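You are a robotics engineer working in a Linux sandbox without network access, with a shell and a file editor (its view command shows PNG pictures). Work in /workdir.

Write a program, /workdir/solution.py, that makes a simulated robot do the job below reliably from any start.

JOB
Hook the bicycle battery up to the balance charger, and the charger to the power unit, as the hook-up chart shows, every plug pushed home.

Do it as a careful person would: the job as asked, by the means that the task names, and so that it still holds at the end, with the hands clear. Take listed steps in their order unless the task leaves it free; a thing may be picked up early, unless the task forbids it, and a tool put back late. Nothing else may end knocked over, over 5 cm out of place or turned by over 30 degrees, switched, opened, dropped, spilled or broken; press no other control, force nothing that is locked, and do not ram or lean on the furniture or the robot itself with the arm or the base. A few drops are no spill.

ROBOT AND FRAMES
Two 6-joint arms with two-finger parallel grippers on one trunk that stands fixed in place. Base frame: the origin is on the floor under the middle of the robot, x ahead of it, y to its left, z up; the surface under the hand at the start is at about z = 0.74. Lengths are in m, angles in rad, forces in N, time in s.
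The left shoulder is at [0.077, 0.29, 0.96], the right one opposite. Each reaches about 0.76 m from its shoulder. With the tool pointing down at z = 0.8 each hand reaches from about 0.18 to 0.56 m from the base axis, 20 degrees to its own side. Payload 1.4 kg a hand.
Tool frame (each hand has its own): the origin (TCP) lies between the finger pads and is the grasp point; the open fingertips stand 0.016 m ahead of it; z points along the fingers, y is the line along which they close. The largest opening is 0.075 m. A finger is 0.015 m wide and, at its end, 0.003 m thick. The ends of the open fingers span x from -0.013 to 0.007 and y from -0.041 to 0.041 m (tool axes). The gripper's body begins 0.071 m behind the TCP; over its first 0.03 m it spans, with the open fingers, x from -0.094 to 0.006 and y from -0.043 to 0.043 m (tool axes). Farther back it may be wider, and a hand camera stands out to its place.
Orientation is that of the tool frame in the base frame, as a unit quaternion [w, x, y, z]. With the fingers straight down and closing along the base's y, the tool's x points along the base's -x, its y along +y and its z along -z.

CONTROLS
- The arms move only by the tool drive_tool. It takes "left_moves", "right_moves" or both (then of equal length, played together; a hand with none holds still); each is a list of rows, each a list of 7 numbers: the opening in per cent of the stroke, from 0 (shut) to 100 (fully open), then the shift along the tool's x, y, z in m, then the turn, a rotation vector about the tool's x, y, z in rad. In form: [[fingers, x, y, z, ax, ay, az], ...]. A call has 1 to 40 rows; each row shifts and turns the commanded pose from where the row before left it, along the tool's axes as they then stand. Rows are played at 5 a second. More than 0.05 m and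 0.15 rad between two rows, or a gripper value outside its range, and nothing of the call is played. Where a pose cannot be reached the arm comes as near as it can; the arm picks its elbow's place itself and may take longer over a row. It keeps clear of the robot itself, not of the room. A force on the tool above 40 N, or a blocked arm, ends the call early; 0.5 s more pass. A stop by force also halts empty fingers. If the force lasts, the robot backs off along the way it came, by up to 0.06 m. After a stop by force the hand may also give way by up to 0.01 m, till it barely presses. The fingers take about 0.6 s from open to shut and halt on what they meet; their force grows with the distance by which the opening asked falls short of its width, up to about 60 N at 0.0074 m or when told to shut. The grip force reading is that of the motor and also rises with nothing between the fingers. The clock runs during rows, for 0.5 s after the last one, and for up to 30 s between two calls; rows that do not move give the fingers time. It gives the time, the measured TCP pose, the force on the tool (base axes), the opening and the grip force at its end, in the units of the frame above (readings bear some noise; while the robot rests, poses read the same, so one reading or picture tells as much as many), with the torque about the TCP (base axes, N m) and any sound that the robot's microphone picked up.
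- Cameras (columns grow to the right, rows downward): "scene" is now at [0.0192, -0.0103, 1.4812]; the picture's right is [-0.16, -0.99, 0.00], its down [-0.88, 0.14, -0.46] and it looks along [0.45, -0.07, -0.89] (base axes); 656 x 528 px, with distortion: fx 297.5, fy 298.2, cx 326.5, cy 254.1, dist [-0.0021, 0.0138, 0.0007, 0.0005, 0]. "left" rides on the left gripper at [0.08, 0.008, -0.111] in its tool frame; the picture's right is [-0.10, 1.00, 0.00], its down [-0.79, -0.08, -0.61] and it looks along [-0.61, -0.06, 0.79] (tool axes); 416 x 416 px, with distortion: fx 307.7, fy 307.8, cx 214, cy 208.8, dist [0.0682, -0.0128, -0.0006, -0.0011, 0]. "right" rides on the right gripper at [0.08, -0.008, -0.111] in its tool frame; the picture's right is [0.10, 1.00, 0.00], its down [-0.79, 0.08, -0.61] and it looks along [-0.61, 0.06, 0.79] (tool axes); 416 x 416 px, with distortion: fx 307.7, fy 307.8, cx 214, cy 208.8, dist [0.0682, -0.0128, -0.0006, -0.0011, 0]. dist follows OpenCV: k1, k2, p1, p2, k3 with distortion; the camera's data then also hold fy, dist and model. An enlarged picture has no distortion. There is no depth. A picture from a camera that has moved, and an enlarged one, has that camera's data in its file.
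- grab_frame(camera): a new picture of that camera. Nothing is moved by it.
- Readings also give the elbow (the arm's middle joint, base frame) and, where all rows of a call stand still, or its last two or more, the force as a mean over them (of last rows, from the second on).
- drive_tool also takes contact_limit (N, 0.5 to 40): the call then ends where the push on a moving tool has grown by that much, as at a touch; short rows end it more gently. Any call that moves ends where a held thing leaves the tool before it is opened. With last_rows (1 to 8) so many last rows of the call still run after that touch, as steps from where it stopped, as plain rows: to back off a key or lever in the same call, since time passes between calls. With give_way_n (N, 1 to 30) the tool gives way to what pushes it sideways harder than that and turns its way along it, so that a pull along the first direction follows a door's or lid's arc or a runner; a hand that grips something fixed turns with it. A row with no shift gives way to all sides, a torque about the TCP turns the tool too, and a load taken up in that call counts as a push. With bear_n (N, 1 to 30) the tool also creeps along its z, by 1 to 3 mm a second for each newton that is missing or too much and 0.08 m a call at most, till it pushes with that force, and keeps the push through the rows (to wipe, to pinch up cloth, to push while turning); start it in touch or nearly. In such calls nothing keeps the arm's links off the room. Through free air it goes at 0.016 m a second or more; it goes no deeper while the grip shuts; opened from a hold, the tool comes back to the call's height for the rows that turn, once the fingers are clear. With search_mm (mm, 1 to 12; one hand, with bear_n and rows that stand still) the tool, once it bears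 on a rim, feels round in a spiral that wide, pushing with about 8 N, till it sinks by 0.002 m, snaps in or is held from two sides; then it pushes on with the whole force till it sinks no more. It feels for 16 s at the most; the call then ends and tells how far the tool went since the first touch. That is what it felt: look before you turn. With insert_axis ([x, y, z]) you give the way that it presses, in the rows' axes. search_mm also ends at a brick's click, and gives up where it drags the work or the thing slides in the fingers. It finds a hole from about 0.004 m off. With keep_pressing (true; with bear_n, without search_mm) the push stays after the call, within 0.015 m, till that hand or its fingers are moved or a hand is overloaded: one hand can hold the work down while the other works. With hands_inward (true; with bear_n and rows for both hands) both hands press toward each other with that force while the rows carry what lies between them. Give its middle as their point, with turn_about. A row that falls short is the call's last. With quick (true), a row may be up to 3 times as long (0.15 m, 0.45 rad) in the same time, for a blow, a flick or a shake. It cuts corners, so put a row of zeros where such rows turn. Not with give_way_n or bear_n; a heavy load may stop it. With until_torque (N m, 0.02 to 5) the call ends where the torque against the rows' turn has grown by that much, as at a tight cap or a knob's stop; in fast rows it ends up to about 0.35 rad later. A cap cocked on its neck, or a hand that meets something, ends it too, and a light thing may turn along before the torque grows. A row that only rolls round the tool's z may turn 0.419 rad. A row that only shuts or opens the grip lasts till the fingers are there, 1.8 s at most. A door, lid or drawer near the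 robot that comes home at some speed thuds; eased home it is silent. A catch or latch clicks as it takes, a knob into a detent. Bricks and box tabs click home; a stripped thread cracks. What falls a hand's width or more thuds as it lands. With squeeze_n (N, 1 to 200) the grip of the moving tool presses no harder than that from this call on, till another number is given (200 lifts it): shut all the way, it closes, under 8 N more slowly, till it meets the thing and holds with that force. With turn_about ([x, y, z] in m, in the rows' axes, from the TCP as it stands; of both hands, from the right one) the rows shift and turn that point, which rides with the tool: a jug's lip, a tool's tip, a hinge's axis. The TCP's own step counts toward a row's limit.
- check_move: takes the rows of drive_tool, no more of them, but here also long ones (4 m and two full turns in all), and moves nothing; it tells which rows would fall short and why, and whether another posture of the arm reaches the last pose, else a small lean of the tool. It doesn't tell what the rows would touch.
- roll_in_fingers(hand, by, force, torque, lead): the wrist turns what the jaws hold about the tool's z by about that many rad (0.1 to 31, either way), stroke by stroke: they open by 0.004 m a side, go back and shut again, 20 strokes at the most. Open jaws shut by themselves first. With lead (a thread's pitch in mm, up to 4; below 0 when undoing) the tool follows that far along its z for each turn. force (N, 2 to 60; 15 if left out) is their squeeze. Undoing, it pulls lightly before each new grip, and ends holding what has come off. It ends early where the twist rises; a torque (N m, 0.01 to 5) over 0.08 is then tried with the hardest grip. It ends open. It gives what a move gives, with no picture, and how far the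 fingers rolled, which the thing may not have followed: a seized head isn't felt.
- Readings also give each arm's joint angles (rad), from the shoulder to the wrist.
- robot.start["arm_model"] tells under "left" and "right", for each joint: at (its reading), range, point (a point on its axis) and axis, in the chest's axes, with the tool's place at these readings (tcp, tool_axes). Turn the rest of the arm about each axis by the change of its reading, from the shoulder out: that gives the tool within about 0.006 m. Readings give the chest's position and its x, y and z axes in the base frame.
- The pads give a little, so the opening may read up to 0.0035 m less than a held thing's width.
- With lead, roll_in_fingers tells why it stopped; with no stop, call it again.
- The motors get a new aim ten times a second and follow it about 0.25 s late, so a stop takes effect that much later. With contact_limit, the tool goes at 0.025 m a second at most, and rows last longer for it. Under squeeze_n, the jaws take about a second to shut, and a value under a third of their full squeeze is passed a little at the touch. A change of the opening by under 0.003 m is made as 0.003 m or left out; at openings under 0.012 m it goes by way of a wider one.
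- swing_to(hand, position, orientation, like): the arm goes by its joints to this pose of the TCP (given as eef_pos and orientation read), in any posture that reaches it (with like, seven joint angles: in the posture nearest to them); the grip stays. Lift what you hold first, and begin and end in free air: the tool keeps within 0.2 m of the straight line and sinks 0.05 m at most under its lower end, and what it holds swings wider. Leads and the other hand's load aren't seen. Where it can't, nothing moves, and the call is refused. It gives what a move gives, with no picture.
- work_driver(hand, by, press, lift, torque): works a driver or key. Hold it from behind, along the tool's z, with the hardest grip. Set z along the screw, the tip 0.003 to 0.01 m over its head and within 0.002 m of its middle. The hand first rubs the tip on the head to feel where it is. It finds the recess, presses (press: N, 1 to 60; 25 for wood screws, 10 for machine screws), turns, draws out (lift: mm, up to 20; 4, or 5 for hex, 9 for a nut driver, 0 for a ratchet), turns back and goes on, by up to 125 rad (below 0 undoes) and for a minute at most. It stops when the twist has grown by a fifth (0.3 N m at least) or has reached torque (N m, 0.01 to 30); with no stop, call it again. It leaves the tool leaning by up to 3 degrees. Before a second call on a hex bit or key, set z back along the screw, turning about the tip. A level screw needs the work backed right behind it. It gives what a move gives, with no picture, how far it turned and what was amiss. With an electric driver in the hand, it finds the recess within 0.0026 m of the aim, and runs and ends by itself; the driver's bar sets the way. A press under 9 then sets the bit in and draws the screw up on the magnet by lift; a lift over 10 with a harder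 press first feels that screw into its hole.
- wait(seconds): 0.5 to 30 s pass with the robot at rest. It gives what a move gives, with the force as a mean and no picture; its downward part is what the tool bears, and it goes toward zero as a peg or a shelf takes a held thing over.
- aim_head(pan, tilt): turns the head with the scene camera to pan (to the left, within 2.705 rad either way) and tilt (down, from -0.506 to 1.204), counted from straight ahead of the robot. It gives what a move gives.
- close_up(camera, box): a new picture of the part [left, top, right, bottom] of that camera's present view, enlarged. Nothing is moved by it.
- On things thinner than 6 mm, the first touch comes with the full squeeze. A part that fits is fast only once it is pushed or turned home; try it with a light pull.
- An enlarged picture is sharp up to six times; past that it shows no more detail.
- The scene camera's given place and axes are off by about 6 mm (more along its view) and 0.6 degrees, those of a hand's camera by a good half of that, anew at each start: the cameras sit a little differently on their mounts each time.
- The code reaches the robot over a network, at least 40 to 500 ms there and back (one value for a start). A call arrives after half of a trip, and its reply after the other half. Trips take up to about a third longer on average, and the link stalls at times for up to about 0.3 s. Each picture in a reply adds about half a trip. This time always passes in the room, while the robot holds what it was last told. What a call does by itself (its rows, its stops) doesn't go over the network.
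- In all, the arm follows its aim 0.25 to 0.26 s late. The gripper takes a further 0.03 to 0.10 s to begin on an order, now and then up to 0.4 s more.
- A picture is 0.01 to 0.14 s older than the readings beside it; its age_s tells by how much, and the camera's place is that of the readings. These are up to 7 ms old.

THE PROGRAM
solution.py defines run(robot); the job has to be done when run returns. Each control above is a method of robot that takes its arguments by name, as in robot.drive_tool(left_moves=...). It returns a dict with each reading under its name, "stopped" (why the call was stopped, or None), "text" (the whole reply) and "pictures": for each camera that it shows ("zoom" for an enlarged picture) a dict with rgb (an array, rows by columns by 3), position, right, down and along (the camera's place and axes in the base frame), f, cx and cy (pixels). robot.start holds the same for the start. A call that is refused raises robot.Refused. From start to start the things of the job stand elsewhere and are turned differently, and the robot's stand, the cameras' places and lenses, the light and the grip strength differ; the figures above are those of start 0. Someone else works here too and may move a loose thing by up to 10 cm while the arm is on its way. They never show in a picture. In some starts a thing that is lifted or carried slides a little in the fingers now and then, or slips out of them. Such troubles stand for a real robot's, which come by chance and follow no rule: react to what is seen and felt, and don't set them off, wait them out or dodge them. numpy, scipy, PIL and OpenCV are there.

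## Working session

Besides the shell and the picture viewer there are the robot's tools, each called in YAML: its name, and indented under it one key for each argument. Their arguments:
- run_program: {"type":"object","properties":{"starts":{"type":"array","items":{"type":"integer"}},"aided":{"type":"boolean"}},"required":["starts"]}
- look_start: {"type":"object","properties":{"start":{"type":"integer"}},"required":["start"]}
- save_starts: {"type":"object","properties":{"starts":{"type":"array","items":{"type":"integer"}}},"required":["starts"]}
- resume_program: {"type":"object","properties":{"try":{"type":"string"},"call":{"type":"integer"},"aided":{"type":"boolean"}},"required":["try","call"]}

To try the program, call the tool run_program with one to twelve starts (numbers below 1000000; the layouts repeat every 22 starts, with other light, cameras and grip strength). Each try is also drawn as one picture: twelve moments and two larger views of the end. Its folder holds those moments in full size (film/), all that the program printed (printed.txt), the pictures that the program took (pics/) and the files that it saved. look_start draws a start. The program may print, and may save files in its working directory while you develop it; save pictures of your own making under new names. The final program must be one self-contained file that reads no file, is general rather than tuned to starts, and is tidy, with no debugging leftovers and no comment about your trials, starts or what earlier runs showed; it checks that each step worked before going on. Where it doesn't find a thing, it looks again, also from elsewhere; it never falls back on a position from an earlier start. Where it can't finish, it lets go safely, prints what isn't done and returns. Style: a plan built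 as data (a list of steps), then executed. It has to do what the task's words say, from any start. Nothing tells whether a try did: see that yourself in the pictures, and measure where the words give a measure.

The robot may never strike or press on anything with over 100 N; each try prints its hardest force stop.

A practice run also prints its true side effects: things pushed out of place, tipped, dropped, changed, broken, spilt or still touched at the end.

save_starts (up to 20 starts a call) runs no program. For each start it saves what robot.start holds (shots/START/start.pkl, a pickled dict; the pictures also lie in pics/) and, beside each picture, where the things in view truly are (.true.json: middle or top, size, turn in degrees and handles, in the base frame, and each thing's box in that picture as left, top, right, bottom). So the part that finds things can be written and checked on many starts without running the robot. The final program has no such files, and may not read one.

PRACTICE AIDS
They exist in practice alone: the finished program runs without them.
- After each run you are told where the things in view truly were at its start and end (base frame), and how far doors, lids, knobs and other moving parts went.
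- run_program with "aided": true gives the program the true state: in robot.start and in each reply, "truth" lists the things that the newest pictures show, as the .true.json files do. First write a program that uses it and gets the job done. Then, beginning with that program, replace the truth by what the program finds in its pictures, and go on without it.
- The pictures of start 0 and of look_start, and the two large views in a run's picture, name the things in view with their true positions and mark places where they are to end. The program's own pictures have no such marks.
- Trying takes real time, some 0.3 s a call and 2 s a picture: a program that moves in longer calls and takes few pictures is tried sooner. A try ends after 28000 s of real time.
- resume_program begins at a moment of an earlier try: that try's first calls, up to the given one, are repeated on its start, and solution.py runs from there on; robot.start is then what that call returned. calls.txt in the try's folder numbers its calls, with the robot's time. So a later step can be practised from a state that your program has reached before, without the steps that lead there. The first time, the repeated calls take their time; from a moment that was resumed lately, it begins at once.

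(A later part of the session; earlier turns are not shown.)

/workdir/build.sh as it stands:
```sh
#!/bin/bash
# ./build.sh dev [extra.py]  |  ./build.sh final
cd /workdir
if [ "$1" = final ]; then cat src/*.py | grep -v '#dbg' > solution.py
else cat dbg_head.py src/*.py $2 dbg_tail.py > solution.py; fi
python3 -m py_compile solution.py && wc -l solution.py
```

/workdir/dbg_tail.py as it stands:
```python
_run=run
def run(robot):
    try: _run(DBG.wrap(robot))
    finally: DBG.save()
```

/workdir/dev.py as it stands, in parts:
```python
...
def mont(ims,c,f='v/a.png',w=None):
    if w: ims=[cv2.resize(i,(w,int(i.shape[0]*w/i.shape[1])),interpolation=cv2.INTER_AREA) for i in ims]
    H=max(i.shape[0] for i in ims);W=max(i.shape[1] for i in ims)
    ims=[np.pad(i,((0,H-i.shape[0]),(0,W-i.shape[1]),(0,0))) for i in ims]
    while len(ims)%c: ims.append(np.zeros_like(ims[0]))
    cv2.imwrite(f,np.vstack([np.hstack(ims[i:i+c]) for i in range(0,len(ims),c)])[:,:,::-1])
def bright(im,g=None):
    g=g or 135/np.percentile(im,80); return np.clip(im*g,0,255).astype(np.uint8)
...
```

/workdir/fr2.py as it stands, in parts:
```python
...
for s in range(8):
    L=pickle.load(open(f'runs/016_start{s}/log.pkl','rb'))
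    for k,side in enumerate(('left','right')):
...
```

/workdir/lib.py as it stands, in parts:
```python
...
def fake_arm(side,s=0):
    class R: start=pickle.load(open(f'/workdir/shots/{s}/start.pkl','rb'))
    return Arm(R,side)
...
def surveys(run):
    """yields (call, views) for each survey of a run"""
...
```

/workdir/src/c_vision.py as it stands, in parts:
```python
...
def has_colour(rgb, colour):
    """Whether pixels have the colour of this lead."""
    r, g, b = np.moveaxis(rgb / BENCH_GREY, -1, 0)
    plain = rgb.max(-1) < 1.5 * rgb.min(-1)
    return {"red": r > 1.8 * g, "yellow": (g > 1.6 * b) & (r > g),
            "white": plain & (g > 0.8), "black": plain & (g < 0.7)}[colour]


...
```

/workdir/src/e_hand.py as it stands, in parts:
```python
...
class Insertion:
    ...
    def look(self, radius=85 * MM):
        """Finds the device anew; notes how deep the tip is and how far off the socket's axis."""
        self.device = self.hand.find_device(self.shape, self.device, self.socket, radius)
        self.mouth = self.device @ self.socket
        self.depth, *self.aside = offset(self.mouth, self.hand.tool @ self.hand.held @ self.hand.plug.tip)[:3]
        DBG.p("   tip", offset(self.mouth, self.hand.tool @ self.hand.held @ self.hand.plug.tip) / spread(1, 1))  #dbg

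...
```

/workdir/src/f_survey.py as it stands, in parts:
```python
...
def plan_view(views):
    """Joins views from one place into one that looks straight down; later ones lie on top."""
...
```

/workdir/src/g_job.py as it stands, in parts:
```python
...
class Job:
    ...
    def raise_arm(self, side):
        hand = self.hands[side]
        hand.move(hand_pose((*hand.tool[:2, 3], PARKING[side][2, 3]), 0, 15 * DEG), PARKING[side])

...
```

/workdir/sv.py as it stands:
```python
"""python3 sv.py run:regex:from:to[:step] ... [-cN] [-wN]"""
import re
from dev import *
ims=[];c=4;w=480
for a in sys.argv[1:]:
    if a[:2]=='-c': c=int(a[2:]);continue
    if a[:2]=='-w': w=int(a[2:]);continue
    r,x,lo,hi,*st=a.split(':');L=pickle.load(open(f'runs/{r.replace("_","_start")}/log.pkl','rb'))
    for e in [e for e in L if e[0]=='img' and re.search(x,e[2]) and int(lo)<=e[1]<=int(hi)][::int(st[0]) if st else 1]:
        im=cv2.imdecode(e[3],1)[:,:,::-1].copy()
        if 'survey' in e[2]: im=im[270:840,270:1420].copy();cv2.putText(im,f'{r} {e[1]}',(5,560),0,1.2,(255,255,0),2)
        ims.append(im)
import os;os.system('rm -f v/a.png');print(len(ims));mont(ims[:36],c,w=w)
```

```bash
cd /workdir; cut -d']' -f2- runs/017_start6/notes.txt | awk 'NR<=42 || (NR>=62 && NR<=100) || NR>=119' | sed 's/  */ /g'
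```

```text
 STEP 0.50 1
 0.0 -4 16 -14 10 -8 -3 | 0 -0 -0 0 0 -0 | [-1.4 0.6 -1.8]
 0.5 -4 17 -17 11 -9 -3 | -0 0 -0 -0 0 0 | [-1.8 0.6 -1.8]
 1.0 -5 19 -18 11 -9 -4 | 0 0 -1 1 -0 0 | [-2.4 0.5 -1.8]
 1.5 -5 18 -13 7 -9 -4 | -1 2 -7 5 -0 0 | [-2. 0.3 -1. ]
 2.0 -6 16 -11 7 -9 -5 | -0 3 -5 1 0 -0 | [-1.6 -0.2 -1.1]
 2.5 -5 17 -14 8 -10 -3 | -1 0 -0 -0 0 -2 | [-1.8 0.4 -1.1]
 3.0 -5 19 -16 9 -9 -4 | -0 0 -0 -0 -1 0 | [-2.2 0.4 -1.1]
 3.5 -6 17 -14 7 -10 -4 | -0 3 -5 3 0 -0 | [-2.3 0.3 -1.3]
 4.0 -5 19 -14 6 -9 -3 | -1 0 -2 1 -1 -2 | [-2.2 0.6 -0.8]
 4.5 -5 17 -13 7 -9 -4 | -0 3 -3 0 -1 0 | [-2. 0.3 -1.1]
 5.0 -6 19 -16 8 -9 -4 | 0 0 0 0 0 0 | [-2.5 0.3 -1.1]
 5.5 -5 20 -18 8 -10 -4 | -1 0 -1 0 1 -1 | [-2.6 1. -1.1]
 6.0 -6 19 -17 9 -10 -4 | -0 3 -4 0 -0 0 | [-2.4 0.6 -1.2]
 6.5 -6 21 -19 10 -11 -5 | -0 0 -0 -0 0 0 | [-2.8 0.6 -1.2]
 7.0 -6 19 -18 9 -10 -5 | -0 3 -4 1 -1 0 | [-2.7 0.3 -1.5]
 7.5 -7 20 -20 9 -11 -6 | -0 0 -1 1 -0 0 | [-3.4 0.4 -1.5]
 8.0 -7 19 -19 9 -11 -6 | -0 3 -3 0 0 -0 | [-3.3 0.2 -2. ]
 8.5 -8 21 -22 10 -11 -7 | 0 0 0 0 0 0 | [-3.8 0.2 -2. ]
 9.0 -6 20 -19 9 -10 -5 | -3 2 -5 2 -1 -2 | [-3. 0.7 -1.4]
 9.5 -6 22 -21 9 -10 -6 | -0 0 -1 1 -0 0 | [-3.5 0.7 -1.4]
 10.0 -7 23 -24 10 -10 -6 | -0 0 -0 -0 0 0 | [-3.9 0.7 -1.4]
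 10.5 -7 23 -23 10 -11 -7 | 0 1 -3 1 0 -0 | [-3.8 0.4 -1.1]
 11.0 -7 22 -22 11 -11 -5 | -1 3 -3 0 -0 -2 | [-3.4 0.6 -1.4]
 11.5 -7 23 -18 7 -11 -6 | -0 1 -7 5 0 0 | [-3. 0.2 0.1]
 12.0 -8 25 -21 8 -11 -6 | 0 0 0 0 0 0 | [-3.5 0.2 0.1]
 12.5 -6 23 -17 5 -10 -5 | -2 3 -6 4 -2 -2 | [-2.9 0.6 0.3]
 13.0 -5 22 -19 7 -10 -4 | -1 3 -0 -1 -0 -1 | [-3.2 1.1 -0.8]
 13.5 -6 22 -19 8 -10 -5 | 0 2 -2 -0 0 0 | [-3.2 0.8 -0.8]
 14.0 -6 18 -13 5 -10 -5 | 0 6 -9 4 -0 0 | [-2.6 0.1 -0.9]
 14.5 -7 20 -16 6 -10 -6 | -0 0 -0 -0 0 0 | [-3. 0.1 -0.9]
 15.0 -7 18 -14 6 -11 -6 | -0 3 -4 1 0 -0 | [-2.6 -0.3 -0.9]
 15.5 -8 20 -17 7 -11 -7 | 0 -0 -0 0 0 -0 | [-3.1 -0.3 -0.8]
 16.0 -8 22 -19 8 -11 -7 | -0 0 -0 -0 0 0 | [-3.5 -0.3 -0.8]
 16.5 -7 20 -14 4 -10 -6 | -2 3 -8 5 -2 -2 | [-2.9 -0. -0.3]
 17.0 -7 20 -11 1 -10 -6 | 0 1 -6 4 0 -0 | [-2.8 -0.4 0.6]
 17.5 -8 22 -13 2 -10 -7 | -0 0 -0 -0 0 0 | [-3.1 -0.4 0.6]
 18.0 -5 24 -16 3 -9 -3 | -3 -0 0 0 -1 -4 | [-3.2 0.8 0.7]
 18.5 -6 24 -19 4 -9 -4 | 0 1 -0 -0 -0 0 | [-3.8 0.7 0.3]
 19.0 -7 26 -21 5 -10 -4 | -0 0 -0 -0 0 0 | [-4.2 0.7 0.3]
 19.5 -7 25 -23 6 -10 -5 | -1 3 -1 -0 0 -0 | [-4.4 0.9 -0.7]
 20.0 -7 26 -25 7 -10 -5 | 0 0 0 0 0 0 | [-4.9 0.9 -0.7]
 STEP 2 1
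 0.0 -10 23 -16 4 -12 -10 | -0 -0 -0 -0 0 0 | [-3.8 -1. 0.4]
 2.0 -12 29 -26 7 -14 -12 | -0 0 0 -0 0 -0 | [-5.7 -0.8 0.3]
 4.0 -12 26 -26 9 -14 -12 | -3 10 -11 2 -0 -2 | [-5.3 -0.7 -0.8]
 6.0 -11 24 -25 10 -13 -10 | -3 8 -11 2 -2 -4 | [-5. -0.8 -1.3]
 8.0 -10 28 -31 12 -13 -11 | -3 2 -4 1 -2 -1 | [-5.9 -0. -1.3]
 10.0 -8 26 -27 10 -12 -8 | -5 8 -15 5 -1 -5 | [-4.5 0.8 -0.8]
 12.0 -9 28 -24 7 -13 -10 | -1 5 -13 6 -0 -0 | [-4.4 0.2 0.4]
 14.0 -9 28 -25 7 -13 -10 | -2 6 -10 4 -1 -2 | [-4.7 -0. 0.4]
 16.0 -9 29 -31 11 -13 -8 | -3 5 -4 -0 -0 -4 | [-5.4 0.8 -0.8]
 18.0 -9 31 -32 10 -13 -10 | -2 5 -10 5 -2 -0 | [-5.8 0.5 -0.1]
 20.0 -10 30 -31 11 -13 -12 | -1 8 -12 3 -0 -1 | [-5.7 -0.1 -0.5]
 22.0 -9 30 -31 11 -13 -9 | -3 6 -10 4 -2 -4 | [-5.6 0.4 -0.5]
 24.0 -10 31 -33 12 -13 -9 | -2 6 -9 2 -1 -2 | [-5.7 0.2 -0.4]
 26.0 -11 30 -30 11 -14 -11 | -1 8 -15 5 0 -0 | [-5.3 -0.7 0.1]
 28.0 -11 29 -29 10 -14 -12 | -2 8 -12 6 -1 -1 | [-5.4 -0.6 -0.1]
 30.0 -11 26 -25 8 -13 -12 | -2 10 -16 6 -2 -2 | [-4.9 -1.1 -0.3]
 32.0 -11 24 -21 7 -14 -12 | -2 9 -15 5 -0 -2 | [-4.4 -1.3 -0.5]
 34.0 -10 26 -23 8 -13 -11 | -3 5 -10 3 -2 -3 | [-4.4 -1.2 -0.1]
 STEP 2 1
 0.0 -7 26 -18 11 -8 -6 | -0 -0 -0 -0 -1 0 | [-4.8 0.3 -1. ]
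 2.0 -9 27 -16 7 -9 -8 | -1 6 -12 7 0 -0 | [-5.3 -0.1 -0.5]
 4.0 -8 28 -16 6 -9 -7 | -3 5 -10 5 -1 -3 | [-5.3 0.4 -0. ]
 6.0 -10 26 -15 8 -11 -9 | -1 8 -11 1 0 -0 | [-4.8 -0.5 -0.4]
 8.0 -10 27 -17 9 -10 -9 | -2 6 -9 2 -2 -2 | [-5.2 -0.7 -0.6]
 10.0 -7 30 -21 9 -9 -8 | -5 3 -6 4 -2 -3 | [-5.6 0.8 -0.3]
 12.0 -8 31 -24 11 -10 -8 | -2 5 -7 1 -0 -2 | [-6. 0.8 -0.5]
 14.0 -9 30 -22 11 -10 -8 | -1 8 -13 3 -0 -2 | [-5.5 0.1 -0.4]
 16.0 -9 32 -26 12 -9 -11 | -2 5 -7 3 -2 0 | [-6.4 0.1 -0.6]
 18.0 -9 36 -31 14 -10 -9 | -3 2 -5 1 -0 -3 | [-6.9 0.8 -0.2]
 20.0 -7 34 -30 13 -8 -7 | -4 9 -12 5 -3 -4 | [-6.7 1.3 -1. ]
 22.0 -8 32 -28 14 -9 -7 | -1 9 -13 3 0 -2 | [-6.4 0.7 -1.2]
 24.0 -10 28 -21 12 -10 -9 | -0 11 -18 6 0 -0 | [-5.7 -0.6 -1.2]
 26.0 -10 30 -24 13 -9 -10 | -3 5 -9 3 -2 -1 | [-6. -0.5 -1. ]
 28.0 -8 28 -25 15 -8 -8 | -4 9 -10 1 -2 -4 | [-5.5 0.1 -1.9]
 30.0 -9 27 -26 18 -9 -8 | -1 8 -10 1 0 -2 | [-5.6 -0.4 -2.7]
 32.0 -10 29 -23 12 -10 -10 | -1 4 -15 10 0 -0 | [-5.9 -0.7 -0.9]
 34.0 -12 27 -23 14 -11 -11 | -0 9 -11 2 0 -1 | [-6.1 -1.6 -1.8]
 STEP 2 4
 STEP 6 1
 0.0 -15 27 -16 5 -10 -17 | -0 -0 -2 2 0 -0 | [-4.3 -4.4 5.8]
 6.0 -14 32 -22 7 -12 -16 | -8 14 -24 8 -2 -7 | [-4.8 -3.5 6.4]
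 12.0 -15 33 -24 9 -11 -16 | -6 19 -29 8 -3 -6 | [-4.9 -3.9 6.3]
 18.0 -13 35 -25 8 -11 -16 | -8 18 -31 12 -3 -6 | [-4.8 -3.1 7.1]
 24.0 -15 33 -24 8 -12 -16 | -5 21 -34 12 -1 -6 | [-5. -3.8 6.9]
 30.0 -16 29 -21 9 -13 -19 | -5 25 -37 11 -2 -3 | [-4.5 -4.9 6.1]
 36.0 -15 28 -19 8 -12 -18 | -7 22 -37 14 -4 -7 | [-4.2 -5.1 6.3]
 STEP 6 1
 0.0 -15 27 -17 18 -15 -15 | -0 0 -1 0 0 -0 | [-5.5 -2.8 1.4]
 6.0 -13 26 -16 17 -15 -12 | -9 19 -32 10 -3 -9 | [-4.7 -2.1 1.7]
 12.0 -12 26 -18 19 -14 -13 | -7 20 -29 8 -4 -5 | [-4.8 -2. 1. ]
 18.0 -11 26 -18 20 -14 -13 | -8 19 -32 10 -4 -7 | [-4.1 -1.9 1.5]
 24.0 -12 25 -18 18 -16 -13 | -5 21 -33 13 -1 -5 | [-4.7 -2.1 1. ]
 30.0 -13 24 -16 20 -15 -14 | -6 22 -36 10 -3 -5 | [-3.9 -2.9 1.1]
 36.0 -14 25 -16 17 -14 -14 | -5 19 -35 16 -4 -6 | [-4.7 -3.4 1.7]
 STEP 6 8
 0.0 -15 20 -5 1 -16 -17 | -0 0 -1 1 0 -0 | [-2.4 -4.3 2.4]
 6.0 -12 17 -7 6 -15 -13 | -10 22 -28 5 -3 -10 | [-1.5 -3. 0.7]
 12.0 -13 13 -3 4 -16 -16 | -5 23 -35 12 -2 -4 | [-1.3 -4. 0. ]
 18.0 -14 18 -6 2 -18 -17 | -5 14 -29 13 -2 -5 | [-2.2 -4. 1.5]
 24.0 -13 13 -0 3 -17 -16 | -8 25 -39 11 -3 -7 | [-0.7 -4. 0.8]
 30.0 -14 14 -7 9 -16 -16 | -5 19 -27 5 -4 -5 | [-1.5 -4.6 -0.3]
 36.0 -10 14 -0 5 -14 -13 | -10 21 -42 17 -5 -9 | [ 0.2 -3.7 1.4]
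```

```bash
cd /workdir; cat > st.py <<'E'
"""python3 st.py 016 : statistics of grasps and tips"""
import sys,glob,re,numpy as np
np.set_printoptions(precision=1,suppress=True,linewidth=200)
G=[];T=[]
num=lambda s:[float(x) for x in s.split()]
for d in [d for a in sys.argv[1:] for d in glob.glob(f'runs/{a}*')]:
    for l in open(d+'/notes.txt'):
        if 'grasp miss' in l: G.append(num(l.split('[')[2].split(']')[0]))
        if ' tip ' in l: T.append(num(l.split('[')[2].split(']')[0]))
G,T=np.array(G),np.array(T);print(len(G));print(np.percentile(G,[0,5,25,50,75,95,100],axis=0).T)
for a,b in((-30,-21),(-21,-15),(-15,-10),(-10,-6),(-6,-3),(-3,-1),(-1,1.5)):
    m=(T[:,0]>a)&(T[:,0]<=b)&(T[:,2]<12)
    if m.any(): print(a,b,m.sum(),T[m,1:3].mean(0),T[m,1:3].std(0),np.percentile(np.hypot(*T[m,1:3].T),[50,80,95,100]))
E
python3 st.py 016; python3 sv.py 016_2:survey:0:445 016_4:survey:0:290 -c4 -w480
```

```text
128
[[ -9.4  -5.2  -1.5  -0.2   0.8   2.5   6.6]
 [ -3.6  -1.6  -0.8   0.2   0.9   2.8   4.9]
 [-11.7  -2.2  -0.2   0.3   0.8   4.5  11.6]
 [ -0.8  -0.4  -0.1   0.    0.2   0.4   0.8]
 [ -1.2  -0.4  -0.1   0.3   0.6   1.1   3.5]
 [ -3.2  -1.5  -0.2   0.    0.2   1.5   5.9]]
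-21 -15 3 [ 0.6 -2.3] [1.5 1.6] [2.  3.8 4.8 5.1]
-15 -10 69 [ 0.  -0.6] [3.4 1.9] [ 3.2  4.4  5.5 12.7]
-10 -6 10 [-1.1  0.9] [2.2 3.9] [ 3.7  5.1  8.3 10.2]
-6 -3 158 [ 0.1 -0.3] [0.8 1. ] [1.1 1.5 2.5 4.8]
-3 -1 22 [-0.1  0.3] [0.9 1.7] [1.2 1.5 3.6 6. ]
-1 1.5 75 [-0.3  0.4] [1.4 1.5] [0.9 2.4 4.7 6.2]
25
```

View /workdir/v/a.png

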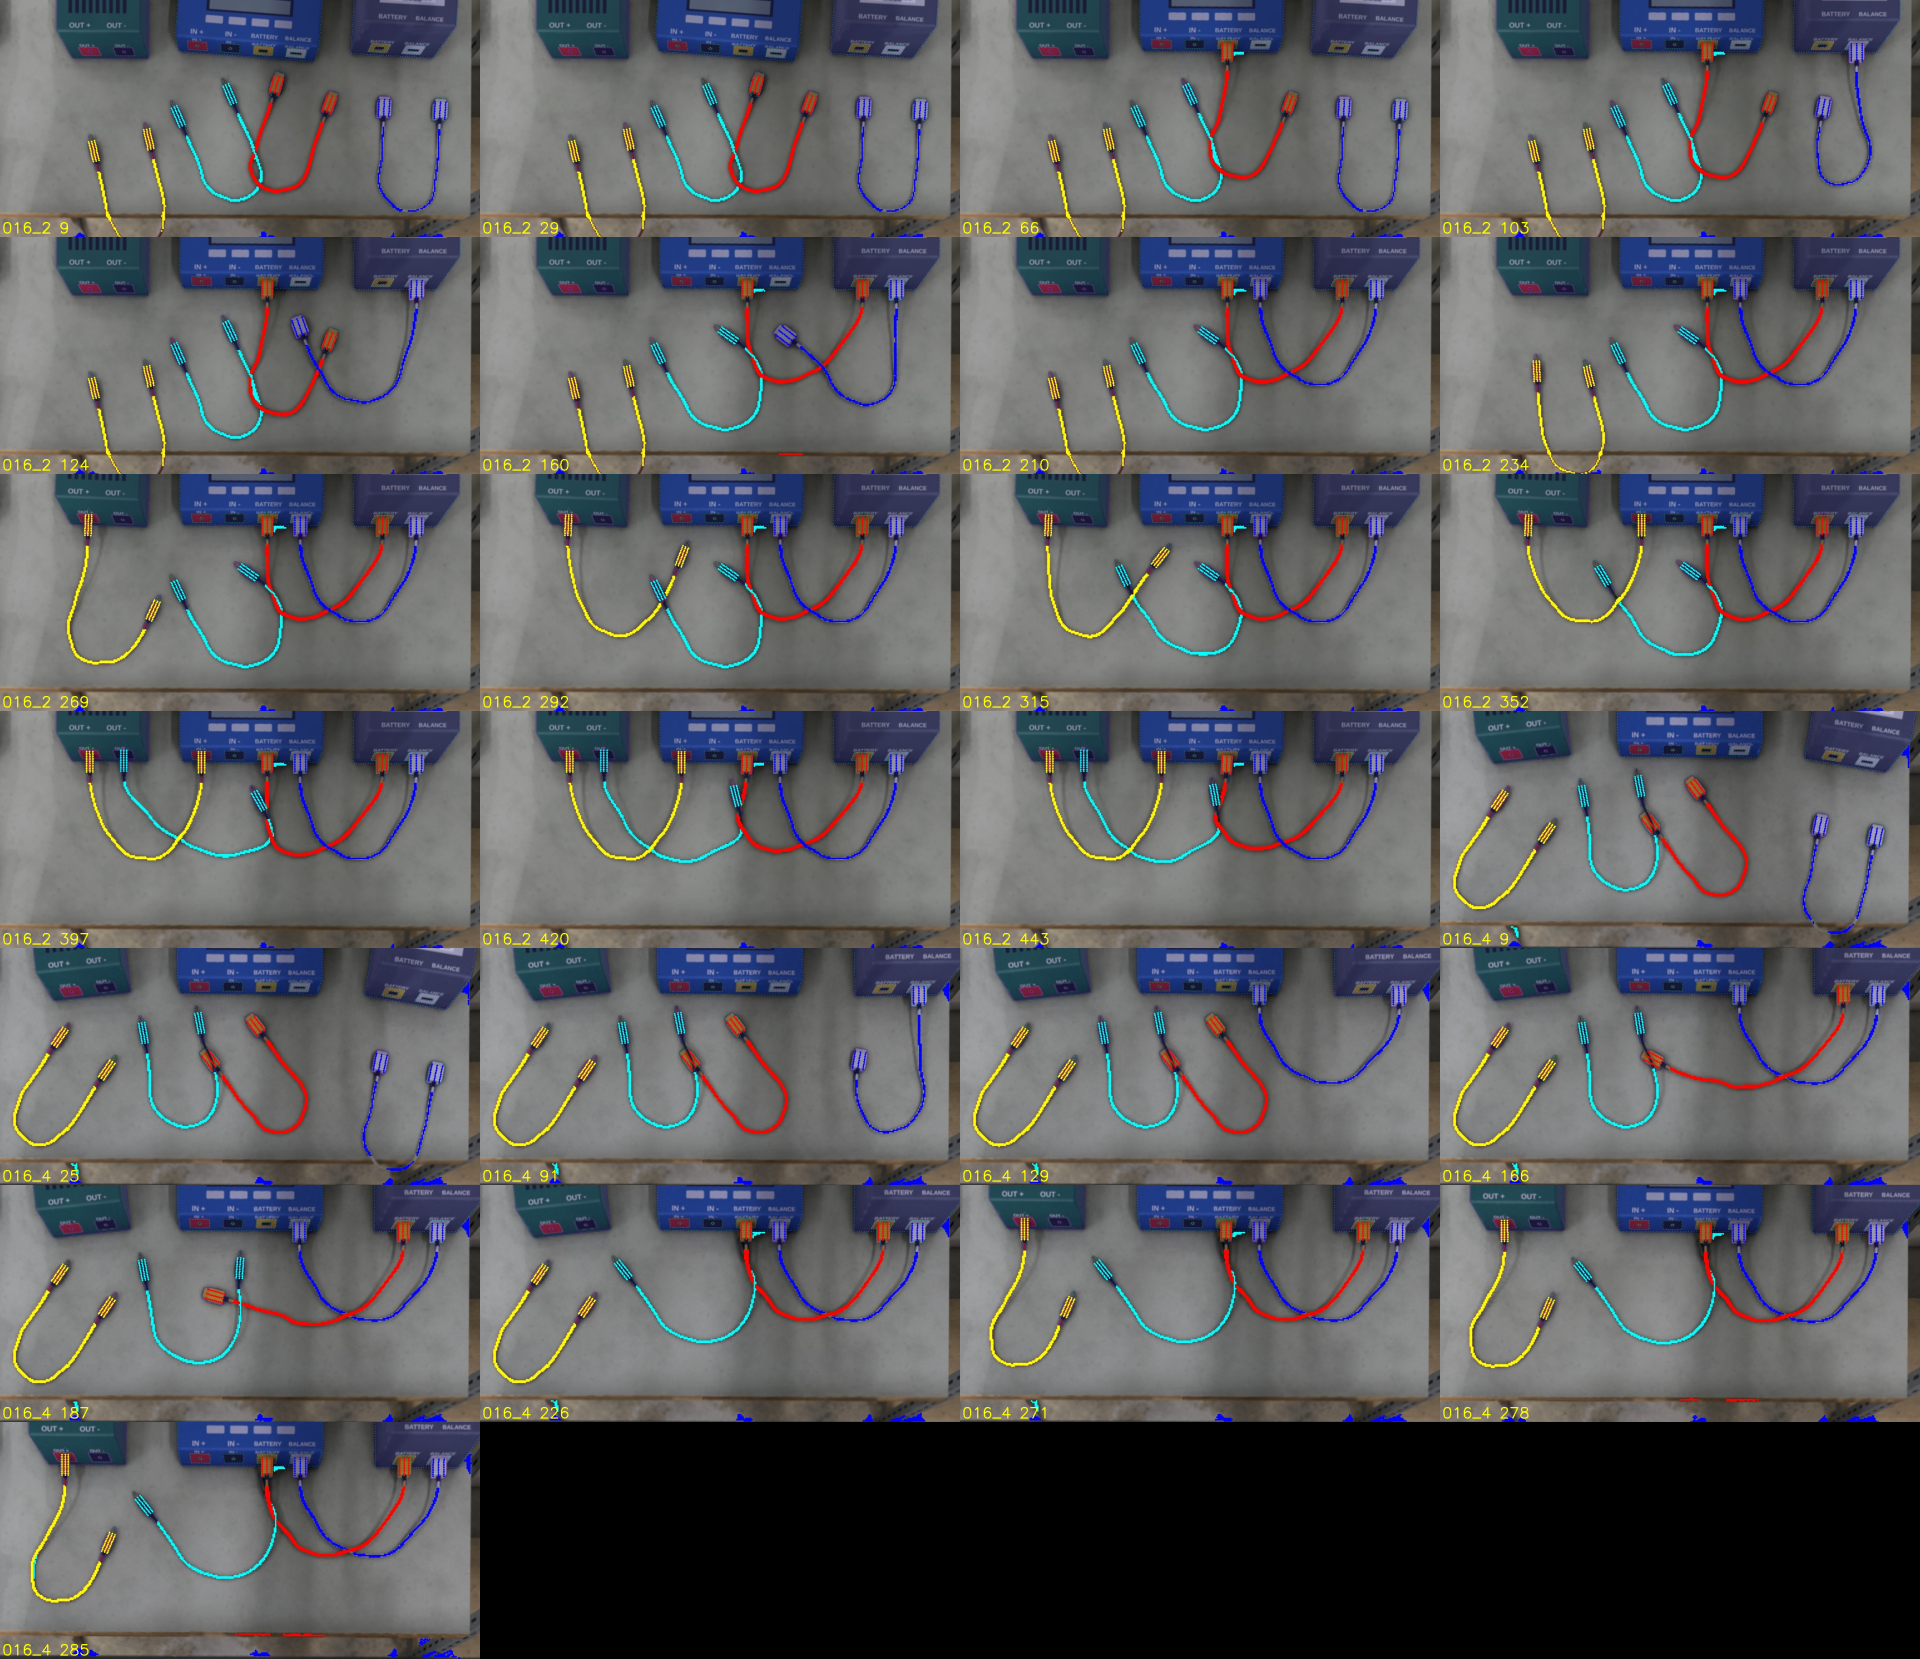

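```bash
cd /workdir; cat > e5.py <<'E'
def run(robot):
    job=Job(robot)
    for s in('left','right'): job.raise_arm(s)
    job.look()
E
./build.sh dev e5.py; ls runs | grep 007
```

```text
1168 solution.py
007_start0
007_start1
007_start10
007_start2
007_start3
007_start4
007_start5
007_start6
007_start7
007_start8
007_start9
```

run_program:
  starts: [11,12,13,14,15,16,17,18,19,20,21]
  aided: true

```text
start 11: the program ran to its end; ended at 10 s after 9 calls; force stops 0; side effects: none; picture: runs/018_start11/film.png
truly, at the start (base frame, m): red lead middle [0.286, 0.297, 0.743]; red plug middle [0.399, 0.336, 0.746], turned -94.0 degrees; red plug middle [0.392, 0.242, 0.746], turned -94.0 degrees; black lead middle [0.292, 0.111, 0.743]; black plug middle [0.391, 0.177, 0.746], turned -79.0 degrees; black plug middle [0.409, 0.085, 0.746], turned -79.0 degrees; yellow lead middle [0.317, -0.022, 0.743]; yellow plug middle [0.423, 0.019, 0.746], turned -88.0 degrees; yellow plug middle [0.427, -0.075, 0.746], turned -88.0 degrees; white lead middle [0.258, -0.112, 0.742]; white plug middle [0.373, -0.089, 0.746], turned -102.0 degrees; white plug middle [0.353, -0.181, 0.746], turned -102.0 degrees; green power unit middle [0.543, 0.325, 0.775], turned -90.0 degrees; grey bicycle battery middle [0.555, -0.185, 0.78], turned -90.0 degrees; teal cell middle [0.315, 0.523, 0.755], turned -90.0 degrees; blue balance charger middle [0.555, 0.07, 0.761], turned -90.0 degrees
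truly, at the end (base frame, m): red lead middle [0.286, 0.297, 0.743]; red plug middle [0.399, 0.336, 0.746], turned -94.0 degrees; red plug middle [0.392, 0.242, 0.746], turned -94.0 degrees; black lead middle [0.292, 0.111, 0.743]; black plug middle [0.391, 0.177, 0.746], turned -79.0 degrees; black plug middle [0.409, 0.085, 0.746], turned -79.0 degrees; yellow lead middle [0.317, -0.022, 0.743]; yellow plug middle [0.423, 0.019, 0.746], turned -88.0 degrees; yellow plug middle [0.427, -0.075, 0.746], turned -88.0 degrees; white lead middle [0.258, -0.112, 0.742]; white plug middle [0.373, -0.089, 0.746], turned -102.0 degrees; white plug middle [0.353, -0.181, 0.746], turned -102.0 degrees; teal cell middle [0.315, 0.523, 0.755], turned -90.0 degrees; teal cell middle [0.315, 0.559, 0.755], turned -90.0 degrees; teal cell middle [0.315, 0.595, 0.755], turned -90.0 degrees; cell rest middle [0.315, 0.595, 0.745], turned -90.0 degrees

start 12: the program ran to its end; ended at 8 s after 9 calls; force stops 0; side effects: none; picture: runs/018_start12/film.png
truly, at the start (base frame, m): red lead middle [0.389, 0.271, 0.743]; red plug middle [0.469, 0.36, 0.746], turned -65.0 degrees; red plug middle [0.509, 0.274, 0.746], turned -65.0 degrees; black lead middle [0.356, 0.14, 0.743]; black plug middle [0.474, 0.159, 0.746], turned -103.0 degrees; black plug middle [0.452, 0.069, 0.746], turned -104.0 degrees; yellow lead middle [0.396, 0.033, 0.744]; yellow plug middle [0.509, 0.007, 0.746], turned -127.0 degrees; yellow plug middle [0.455, -0.07, 0.746], turned -126.0 degrees; white lead middle [0.28, -0.084, 0.741]; white plug middle [0.395, -0.101, 0.746], turned -122.0 degrees; white plug middle [0.346, -0.181, 0.746], turned -122.0 degrees; green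 power unit middle [0.603, 0.306, 0.775], turned -92.0 degrees; blue balance charger middle [0.602, 0.062, 0.761], turned -90.0 degrees; teal cell middle [0.365, 0.523, 0.755], turned -90.0 degrees; torch middle [0.596, -0.527, 1.119], turned 0.0 degrees
truly, at the end (base frame, m): red lead middle [0.389, 0.271, 0.743]; red plug middle [0.469, 0.36, 0.746], turned -65.0 degrees; red plug middle [0.509, 0.274, 0.746], turned -65.0 degrees; black lead middle [0.356, 0.14, 0.743]; black plug middle [0.474, 0.159, 0.746], turned -103.0 degrees; black plug middle [0.452, 0.069, 0.746], turned -104.0 degrees; yellow lead middle [0.396, 0.033, 0.744]; yellow plug middle [0.509, 0.007, 0.746], turned -127.0 degrees; yellow plug middle [0.455, -0.07, 0.746], turned -126.0 degrees; white lead middle [0.28, -0.084, 0.741]; white plug middle [0.395, -0.101, 0.746], turned -122.0 degrees; white plug middle [0.346, -0.181, 0.746], turned -122.0 degrees; teal cell middle [0.365, 0.523, 0.755], turned -90.0 degrees; teal cell middle [0.365, 0.559, 0.755], turned -90.0 degrees; teal cell middle [0.365, 0.595, 0.755], turned -90.0 degrees; cell rest middle [0.365, 0.595, 0.745], turned -90.0 degrees

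start 13: the program ran to its end; ended at 11 s after 9 calls; force stops 0; side effects: none; picture: runs/018_start13/film.png
truly, at the start (base frame, m): red lead middle [0.369, 0.285, 0.743]; red plug middle [0.488, 0.267, 0.746], turned -121.0 degrees; red plug middle [0.439, 0.187, 0.746], turned -121.0 degrees; black lead middle [0.387, 0.093, 0.743]; black plug middle [0.5, 0.132, 0.746], turned -94.0 degrees; black plug middle [0.494, 0.039, 0.746], turned -94.0 degrees; yellow lead middle [0.336, 0.033, 0.744]; yellow plug middle [0.454, 0.081, 0.746], turned -89.0 degrees; yellow plug middle [0.431, -0.018, 0.746], turned -83.0 degrees; white lead middle [0.287, -0.156, 0.741]; white plug middle [0.404, -0.153, 0.746], turned -112.0 degrees; white plug middle [0.369, -0.24, 0.746], turned -112.0 degrees; grey bicycle battery middle [0.593, -0.21, 0.78], turned -85.0 degrees; green power unit middle [0.596, 0.258, 0.775], turned -92.0 degrees; blue balance charger middle [0.605, 0.02, 0.761], turned -90.0 degrees; teal cell middle [0.365, 0.473, 0.755], turned -90.0 degrees
truly, at the end (base frame, m): red lead middle [0.369, 0.285, 0.743]; red plug middle [0.488, 0.267, 0.746], turned -121.0 degrees; red plug middle [0.439, 0.187, 0.746], turned -121.0 degrees; black lead middle [0.387, 0.093, 0.743]; black plug middle [0.5, 0.132, 0.746], turned -94.0 degrees; black plug middle [0.494, 0.039, 0.746], turned -94.0 degrees; yellow lead middle [0.336, 0.033, 0.744]; yellow plug middle [0.454, 0.081, 0.746], turned -89.0 degrees; yellow plug middle [0.431, -0.018, 0.746], turned -83.0 degrees; white lead middle [0.287, -0.156, 0.741]; white plug middle [0.404, -0.153, 0.746], turned -112.0 degrees; white plug middle [0.369, -0.24, 0.746], turned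 -112.0 degrees; teal cell middle [0.365, 0.473, 0.755], turned -90.0 degrees; teal cell middle [0.365, 0.509, 0.755], turned -90.0 degrees; teal cell middle [0.365, 0.545, 0.755], turned -90.0 degrees; cell rest middle [0.365, 0.545, 0.745], turned -90.0 degrees

start 14: the program ran to its end; ended at 13 s after 9 calls; force stops 0; side effects: none; picture: runs/018_start14/film.png
truly, at the start (base frame, m): red lead middle [0.29, 0.263, 0.742]; red plug middle [0.398, 0.315, 0.746], turned -87.0 degrees; red plug middle [0.402, 0.221, 0.746], turned -87.0 degrees; black lead middle [0.351, 0.15, 0.743]; black plug middle [0.468, 0.179, 0.746], turned -99.0 degrees; black plug middle [0.452, 0.086, 0.746], turned -98.0 degrees; yellow lead middle [0.371, 0.075, 0.744]; yellow plug middle [0.467, 0.14, 0.746], turned -81.0 degrees; yellow plug middle [0.487, 0.049, 0.746], turned -79.0 degrees; white lead middle [0.315, -0.124, 0.743]; white plug middle [0.367, -0.019, 0.746], turned -50.0 degrees; white plug middle [0.428, -0.092, 0.746], turned -50.0 degrees; blue balance charger middle [0.603, 0.069, 0.761], turned -91.0 degrees; green power unit middle [0.603, 0.335, 0.775], turned -88.0 degrees; grey bicycle battery middle [0.593, -0.179, 0.78], turned -88.0 degrees
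truly, at the end (base frame, m): red lead middle [0.29, 0.263, 0.742]; red plug middle [0.398, 0.315, 0.746], turned -87.0 degrees; red plug middle [0.402, 0.221, 0.746], turned -87.0 degrees; black lead middle [0.351, 0.15, 0.743]; black plug middle [0.468, 0.179, 0.746], turned -99.0 degrees; black plug middle [0.452, 0.086, 0.746], turned -98.0 degrees; yellow lead middle [0.371, 0.075, 0.744]; yellow plug middle [0.467, 0.14, 0.746], turned -81.0 degrees; yellow plug middle [0.487, 0.049, 0.746], turned -79.0 degrees; white lead middle [0.315, -0.124, 0.743]; white plug middle [0.367, -0.019, 0.746], turned -50.0 degrees; white plug middle [0.428, -0.092, 0.746], turned -50.0 degrees; teal cell middle [0.365, 0.523, 0.755], turned -90.0 degrees; teal cell middle [0.365, 0.559, 0.755], turned -90.0 degrees; teal cell middle [0.365, 0.595, 0.755], turned -90.0 degrees; cell rest middle [0.365, 0.595, 0.745], turned -90.0 degrees

start 15: the program ran to its end; ended at 10 s after 9 calls; force stops 0; side effects: none; picture: runs/018_start15/film.png
truly, at the start (base frame, m): red lead middle [0.284, 0.232, 0.743]; red plug middle [0.394, 0.282, 0.746], turned -89.0 degrees; red plug middle [0.396, 0.188, 0.746], turned -89.0 degrees; black lead middle [0.328, 0.11, 0.743]; black plug middle [0.443, 0.151, 0.746], turned -93.0 degrees; black plug middle [0.433, 0.051, 0.746], turned -92.0 degrees; yellow lead middle [0.336, 0.009, 0.744]; yellow plug middle [0.391, 0.126, 0.746], turned -45.0 degrees; yellow plug middle [0.454, 0.016, 0.746], turned -60.0 degrees; white lead middle [0.269, -0.208, 0.743]; white plug middle [0.377, -0.162, 0.746], turned -90.0 degrees; white plug middle [0.376, -0.256, 0.746], turned -90.0 degrees; grey bicycle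 battery middle [0.545, -0.209, 0.78], turned -88.0 degrees; blue balance charger middle [0.549, 0.01, 0.761], turned -93.0 degrees; green power unit middle [0.549, 0.251, 0.775], turned -87.0 degrees; teal cell middle [0.315, 0.473, 0.755], turned -90.0 degrees
truly, at the end (base frame, m): red lead middle [0.284, 0.232, 0.743]; red plug middle [0.394, 0.282, 0.746], turned -89.0 degrees; red plug middle [0.396, 0.188, 0.746], turned -89.0 degrees; black lead middle [0.328, 0.11, 0.743]; black plug middle [0.443, 0.151, 0.746], turned -93.0 degrees; black plug middle [0.433, 0.051, 0.746], turned -92.0 degrees; yellow lead middle [0.336, 0.009, 0.744]; yellow plug middle [0.391, 0.126, 0.746], turned -45.0 degrees; yellow plug middle [0.454, 0.016, 0.746], turned -60.0 degrees; white lead middle [0.269, -0.208, 0.743]; white plug middle [0.377, -0.162, 0.746], turned -90.0 degrees; white plug middle [0.376, -0.256, 0.746], turned -90.0 degrees; teal cell middle [0.315, 0.473, 0.755], turned -90.0 degrees; teal cell middle [0.315, 0.509, 0.755], turned -90.0 degrees; teal cell middle [0.315, 0.545, 0.755], turned -90.0 degrees; cell rest middle [0.315, 0.545, 0.745], turned -90.0 degrees

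start 16: the program ran to its end; ended at 12 s after 9 calls; force stops 0; side effects: none; picture: runs/018_start16/film.png
truly, at the start (base frame, m): red lead middle [0.332, 0.278, 0.743]; red plug middle [0.439, 0.332, 0.746], turned -87.0 degrees; red plug middle [0.445, 0.238, 0.746], turned -87.0 degrees; black lead middle [0.3, 0.091, 0.743]; black plug middle [0.405, 0.15, 0.746], turned -83.0 degrees; black plug middle [0.415, 0.057, 0.746], turned -83.0 degrees; yellow lead middle [0.304, -0.09, 0.744]; yellow plug middle [0.376, 0.003, 0.746], turned -61.0 degrees; yellow plug middle [0.422, -0.079, 0.746], turned -61.0 degrees; white lead middle [0.303, -0.171, 0.744]; white plug middle [0.419, -0.184, 0.746], turned -120.0 degrees; white plug middle [0.371, -0.266, 0.746], turned -120.0 degrees; grey bicycle battery middle [0.535, -0.224, 0.78], turned -93.0 degrees; green power unit middle [0.55, 0.266, 0.775], turned -90.0 degrees; blue balance charger middle [0.548, 0.023, 0.761], turned -92.0 degrees; teal cell middle [0.315, 0.473, 0.755], turned -90.0 degrees
truly, at the end (base frame, m): red lead middle [0.332, 0.278, 0.743]; red plug middle [0.439, 0.332, 0.746], turned -87.0 degrees; red plug middle [0.445, 0.238, 0.746], turned -87.0 degrees; black lead middle [0.3, 0.091, 0.743]; black plug middle [0.405, 0.15, 0.746], turned -83.0 degrees; black plug middle [0.415, 0.057, 0.746], turned -83.0 degrees; yellow lead middle [0.304, -0.09, 0.744]; yellow plug middle [0.376, 0.003, 0.746], turned -61.0 degrees; yellow plug middle [0.422, -0.079, 0.746], turned -61.0 degrees; white lead middle [0.303, -0.171, 0.744]; white plug middle [0.419, -0.184, 0.746], turned -120.0 degrees; white plug middle [0.371, -0.266, 0.746], turned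 -120.0 degrees; teal cell middle [0.315, 0.473, 0.755], turned -90.0 degrees; teal cell middle [0.315, 0.509, 0.755], turned -90.0 degrees; teal cell middle [0.315, 0.545, 0.755], turned -90.0 degrees; cell rest middle [0.315, 0.545, 0.745], turned -90.0 degrees

start 17: the program ran to its end; ended at 9 s after 9 calls; force stops 0; side effects: none; picture: runs/018_start17/film.png
truly, at the start (base frame, m): red lead middle [0.36, 0.351, 0.743]; red plug middle [0.475, 0.383, 0.746], turned -98.0 degrees; red plug middle [0.463, 0.29, 0.746], turned -98.0 degrees; black lead middle [0.382, 0.133, 0.743]; black plug middle [0.49, 0.183, 0.746], turned -88.0 degrees; black plug middle [0.493, 0.089, 0.746], turned -86.0 degrees; yellow lead middle [0.39, 0.061, 0.744]; yellow plug middle [0.477, 0.141, 0.746], turned -71.0 degrees; yellow plug middle [0.508, 0.052, 0.746], turned -71.0 degrees; white lead middle [0.304, -0.122, 0.742]; white plug middle [0.418, -0.095, 0.746], turned -100.0 degrees; white plug middle [0.401, -0.188, 0.746], turned -100.0 degrees; grey bicycle battery middle [0.599, -0.16, 0.78], turned -92.0 degrees; green power unit middle [0.597, 0.321, 0.775], turned -89.0 degrees; teal cell middle [0.365, 0.523, 0.755], turned -90.0 degrees; blue balance charger middle [0.594, 0.084, 0.761], turned -90.0 degrees
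truly, at the end (base frame, m): red lead middle [0.36, 0.351, 0.743]; red plug middle [0.475, 0.383, 0.746], turned -98.0 degrees; red plug middle [0.463, 0.29, 0.746], turned -98.0 degrees; black lead middle [0.382, 0.133, 0.743]; black plug middle [0.49, 0.183, 0.746], turned -88.0 degrees; black plug middle [0.493, 0.089, 0.746], turned -86.0 degrees; yellow lead middle [0.39, 0.061, 0.744]; yellow plug middle [0.477, 0.141, 0.746], turned -71.0 degrees; yellow plug middle [0.508, 0.052, 0.746], turned -71.0 degrees; white lead middle [0.304, -0.122, 0.742]; white plug middle [0.418, -0.095, 0.746], turned -100.0 degrees; white plug middle [0.401, -0.188, 0.746], turned -100.0 degrees; teal cell middle [0.365, 0.523, 0.755], turned -90.0 degrees; teal cell middle [0.365, 0.559, 0.755], turned -90.0 degrees; teal cell middle [0.365, 0.595, 0.755], turned -90.0 degrees; cell rest middle [0.365, 0.595, 0.745], turned -90.0 degrees

start 18: the program ran to its end; ended at 9 s after 9 calls; force stops 0; side effects: none; picture: runs/018_start18/film.png
truly, at the start (base frame, m): red lead middle [0.344, 0.385, 0.743]; red plug middle [0.463, 0.369, 0.746], turned -121.0 degrees; red plug middle [0.415, 0.288, 0.746], turned -121.0 degrees; black lead middle [0.385, 0.171, 0.743]; black plug middle [0.491, 0.227, 0.746], turned -85.0 degrees; black plug middle [0.5, 0.134, 0.746], turned -85.0 degrees; yellow lead middle [0.385, 0.015, 0.743]; yellow plug middle [0.477, 0.088, 0.746], turned -72.0 degrees; yellow plug middle [0.5, -0.001, 0.746], turned -75.0 degrees; white lead middle [0.371, -0.098, 0.743]; white plug middle [0.474, -0.058, 0.746], turned -95.0 degrees; green power unit middle [0.595, 0.369, 0.775], turned -91.0 degrees; teal cell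 middle [0.365, 0.573, 0.755], turned -90.0 degrees; teal cell middle [0.365, 0.609, 0.755], turned -90.0 degrees; grey bicycle battery middle [0.601, -0.145, 0.78], turned -90.0 degrees; blue balance charger middle [0.6, 0.105, 0.761], turned -93.0 degrees
truly, at the end (base frame, m): red lead middle [0.344, 0.385, 0.743]; red plug middle [0.463, 0.369, 0.746], turned -121.0 degrees; red plug middle [0.415, 0.288, 0.746], turned -121.0 degrees; black lead middle [0.385, 0.171, 0.743]; black plug middle [0.491, 0.227, 0.746], turned -85.0 degrees; black plug middle [0.5, 0.134, 0.746], turned -85.0 degrees; yellow lead middle [0.385, 0.015, 0.743]; yellow plug middle [0.477, 0.088, 0.746], turned -72.0 degrees; yellow plug middle [0.5, -0.001, 0.746], turned -75.0 degrees; white lead middle [0.371, -0.098, 0.743]; white plug middle [0.474, -0.058, 0.746], turned -95.0 degrees; white plug middle [0.483, -0.147, 0.746], turned -98.0 degrees; teal cell middle [0.365, 0.573, 0.755], turned -90.0 degrees; teal cell middle [0.365, 0.609, 0.755], turned -90.0 degrees; teal cell middle [0.365, 0.645, 0.755], turned -90.0 degrees; cell rest middle [0.365, 0.645, 0.745], turned -90.0 degrees

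start 19: the program ran to its end; ended at 10 s after 9 calls; force stops 0; side effects: none; picture: runs/018_start19/film.png
truly, at the start (base frame, m): red lead middle [0.35, 0.367, 0.743]; red plug middle [0.464, 0.404, 0.746], turned -95.0 degrees; red plug middle [0.455, 0.31, 0.746], turned -95.0 degrees; black lead middle [0.414, 0.243, 0.743]; black plug middle [0.529, 0.275, 0.746], turned -98.0 degrees; black plug middle [0.517, 0.182, 0.746], turned -98.0 degrees; yellow lead middle [0.376, 0.081, 0.743]; yellow plug middle [0.485, 0.124, 0.746], turned -92.0 degrees; yellow plug middle [0.482, 0.03, 0.746], turned -92.0 degrees; white lead middle [0.332, -0.081, 0.743]; white plug middle [0.399, 0.015, 0.746], turned -58.0 degrees; white plug middle [0.448, -0.065, 0.746], turned -58.0 degrees; green power unit middle [0.591, 0.379, 0.775], turned -90.0 degrees; blue balance charger middle [0.605, 0.12, 0.761], turned -90.0 degrees; torch middle [0.596, -0.477, 1.119], turned 0.0 degrees; teal cell middle [0.365, 0.573, 0.755], turned -90.0 degrees
truly, at the end (base frame, m): red lead middle [0.35, 0.367, 0.743]; red plug middle [0.464, 0.404, 0.746], turned -95.0 degrees; red plug middle [0.455, 0.31, 0.746], turned -95.0 degrees; black lead middle [0.414, 0.243, 0.743]; black plug middle [0.529, 0.275, 0.746], turned -98.0 degrees; black plug middle [0.517, 0.182, 0.746], turned -98.0 degrees; yellow lead middle [0.376, 0.081, 0.743]; yellow plug middle [0.485, 0.124, 0.746], turned -92.0 degrees; yellow plug middle [0.482, 0.03, 0.746], turned -92.0 degrees; white lead middle [0.332, -0.081, 0.743]; white plug middle [0.399, 0.015, 0.746], turned -58.0 degrees; white plug middle [0.448, -0.065, 0.746], turned -58.0 degrees; teal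 cell middle [0.365, 0.573, 0.755], turned -90.0 degrees; teal cell middle [0.365, 0.609, 0.755], turned -90.0 degrees; teal cell middle [0.365, 0.645, 0.755], turned -90.0 degrees; cell rest middle [0.365, 0.645, 0.745], turned -90.0 degrees

start 20: the program ran to its end; ended at 8 s after 9 calls; force stops 0; side effects: none; picture: runs/018_start20/film.png
truly, at the start (base frame, m): red lead middle [0.321, 0.218, 0.743]; red plug middle [0.438, 0.243, 0.746], turned -101.0 degrees; red plug middle [0.42, 0.151, 0.746], turned -101.0 degrees; black lead middle [0.404, 0.047, 0.743]; black plug middle [0.512, 0.098, 0.746], turned -88.0 degrees; black plug middle [0.516, 0.004, 0.746], turned -88.0 degrees; yellow lead middle [0.384, -0.09, 0.743]; yellow plug middle [0.5, -0.067, 0.746], turned -103.0 degrees; yellow plug middle [0.479, -0.159, 0.746], turned -103.0 degrees; white lead middle [0.332, -0.313, 0.743]; white plug middle [0.417, -0.233, 0.746], turned -70.0 degrees; white plug middle [0.449, -0.321, 0.746], turned -70.0 degrees; grey bicycle battery middle [0.595, -0.257, 0.78], turned -96.0 degrees; green power unit middle [0.597, 0.211, 0.775], turned -89.0 degrees; teal cell middle [0.365, 0.423, 0.755], turned -90.0 degrees; blue balance charger middle [0.605, -0.03, 0.761], turned -90.0 degrees
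truly, at the end (base frame, m): red lead middle [0.321, 0.218, 0.743]; red plug middle [0.438, 0.243, 0.746], turned -101.0 degrees; red plug middle [0.42, 0.151, 0.746], turned -101.0 degrees; black lead middle [0.404, 0.047, 0.743]; black plug middle [0.512, 0.098, 0.746], turned -88.0 degrees; black plug middle [0.516, 0.004, 0.746], turned -88.0 degrees; yellow lead middle [0.384, -0.09, 0.743]; yellow plug middle [0.5, -0.067, 0.746], turned -103.0 degrees; yellow plug middle [0.479, -0.159, 0.746], turned -103.0 degrees; white lead middle [0.332, -0.313, 0.743]; white plug middle [0.417, -0.233, 0.746], turned -70.0 degrees; white plug middle [0.449, -0.321, 0.746], turned -70.0 degrees; teal cell middle [0.365, 0.423, 0.755], turned -90.0 degrees; teal cell middle [0.365, 0.459, 0.755], turned -90.0 degrees; teal cell middle [0.365, 0.495, 0.755], turned -90.0 degrees; teal cell middle [0.365, 0.531, 0.755], turned -90.0 degrees

start 21: the program ran to its end; ended at 11 s after 9 calls; force stops 0; side effects: none; picture: runs/018_start21/film.png
truly, at the start (base frame, m): red lead middle [0.316, 0.312, 0.743]; red plug middle [0.421, 0.37, 0.746], turned -84.0 degrees; red plug middle [0.43, 0.276, 0.746], turned -84.0 degrees; black lead middle [0.34, 0.17, 0.743]; black plug middle [0.457, 0.196, 0.746], turned -101.0 degrees; black plug middle [0.439, 0.104, 0.746], turned -101.0 degrees; yellow lead middle [0.366, -0.025, 0.745]; yellow plug middle [0.462, 0.045, 0.746], turned -76.0 degrees; yellow plug middle [0.48, -0.048, 0.746], turned -79.0 degrees; white lead middle [0.357, -0.132, 0.744]; white plug middle [0.467, -0.122, 0.746], turned -111.0 degrees; white plug middle [0.447, -0.218, 0.746], turned -112.0 degrees; grey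 bicycle battery middle [0.59, -0.189, 0.78], turned -91.0 degrees; blue balance charger middle [0.6, 0.065, 0.761], turned -93.0 degrees; green power unit middle [0.6, 0.326, 0.775], turned -88.0 degrees; teal cell middle [0.365, 0.523, 0.755], turned -90.0 degrees
truly, at the end (base frame, m): red lead middle [0.316, 0.312, 0.743]; red plug middle [0.421, 0.37, 0.746], turned -84.0 degrees; red plug middle [0.43, 0.276, 0.746], turned -84.0 degrees; black lead middle [0.34, 0.17, 0.743]; black plug middle [0.457, 0.196, 0.746], turned -101.0 degrees; black plug middle [0.439, 0.104, 0.746], turned -101.0 degrees; yellow lead middle [0.366, -0.025, 0.745]; yellow plug middle [0.462, 0.045, 0.746], turned -76.0 degrees; yellow plug middle [0.48, -0.048, 0.746], turned -79.0 degrees; white lead middle [0.357, -0.132, 0.744]; white plug middle [0.467, -0.122, 0.746], turned -111.0 degrees; white plug middle [0.447, -0.218, 0.746], turned -112.0 degrees; teal cell middle [0.365, 0.523, 0.755], turned -90.0 degrees; teal cell middle [0.365, 0.559, 0.755], turned -90.0 degrees; teal cell middle [0.365, 0.595, 0.755], turned -90.0 degrees; cell rest middle [0.365, 0.595, 0.745], turned -90.0 degrees
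```

```bash
cd /workdir; cat > t3.py <<'E'
from lib import *
ims=[];V={}
for s in range(22):
    n,views=next(surveys(('007' if s<11 else '018')+f'_start{s}'));V[s]=views
    pv=plan_view(views);tr=pickle.load(open(f'shots/{s}/start.pkl','rb'))
    im=bright(pv.rgb)
    m=has_colour(pv.rgb,'yellow');m[:400]=0;m[790:]=0;m[:,:500]=0;m[:,1200:]=0
    c=np.median(np.argwhere(m),0).astype(int)
    if s in(0,2,3,4,6,7,9,12,13,14,15,16,17,21,10,8):
        im=im[c[0]-190:c[0]+190,c[1]-260:c[1]+220].copy();cv2.putText(im,str(s),(5,25),0,.9,(255,255,0),2);ims.append(im)
mont(ims,4,w=480)
E
python3 t3.py
```

```text
(no output)
```

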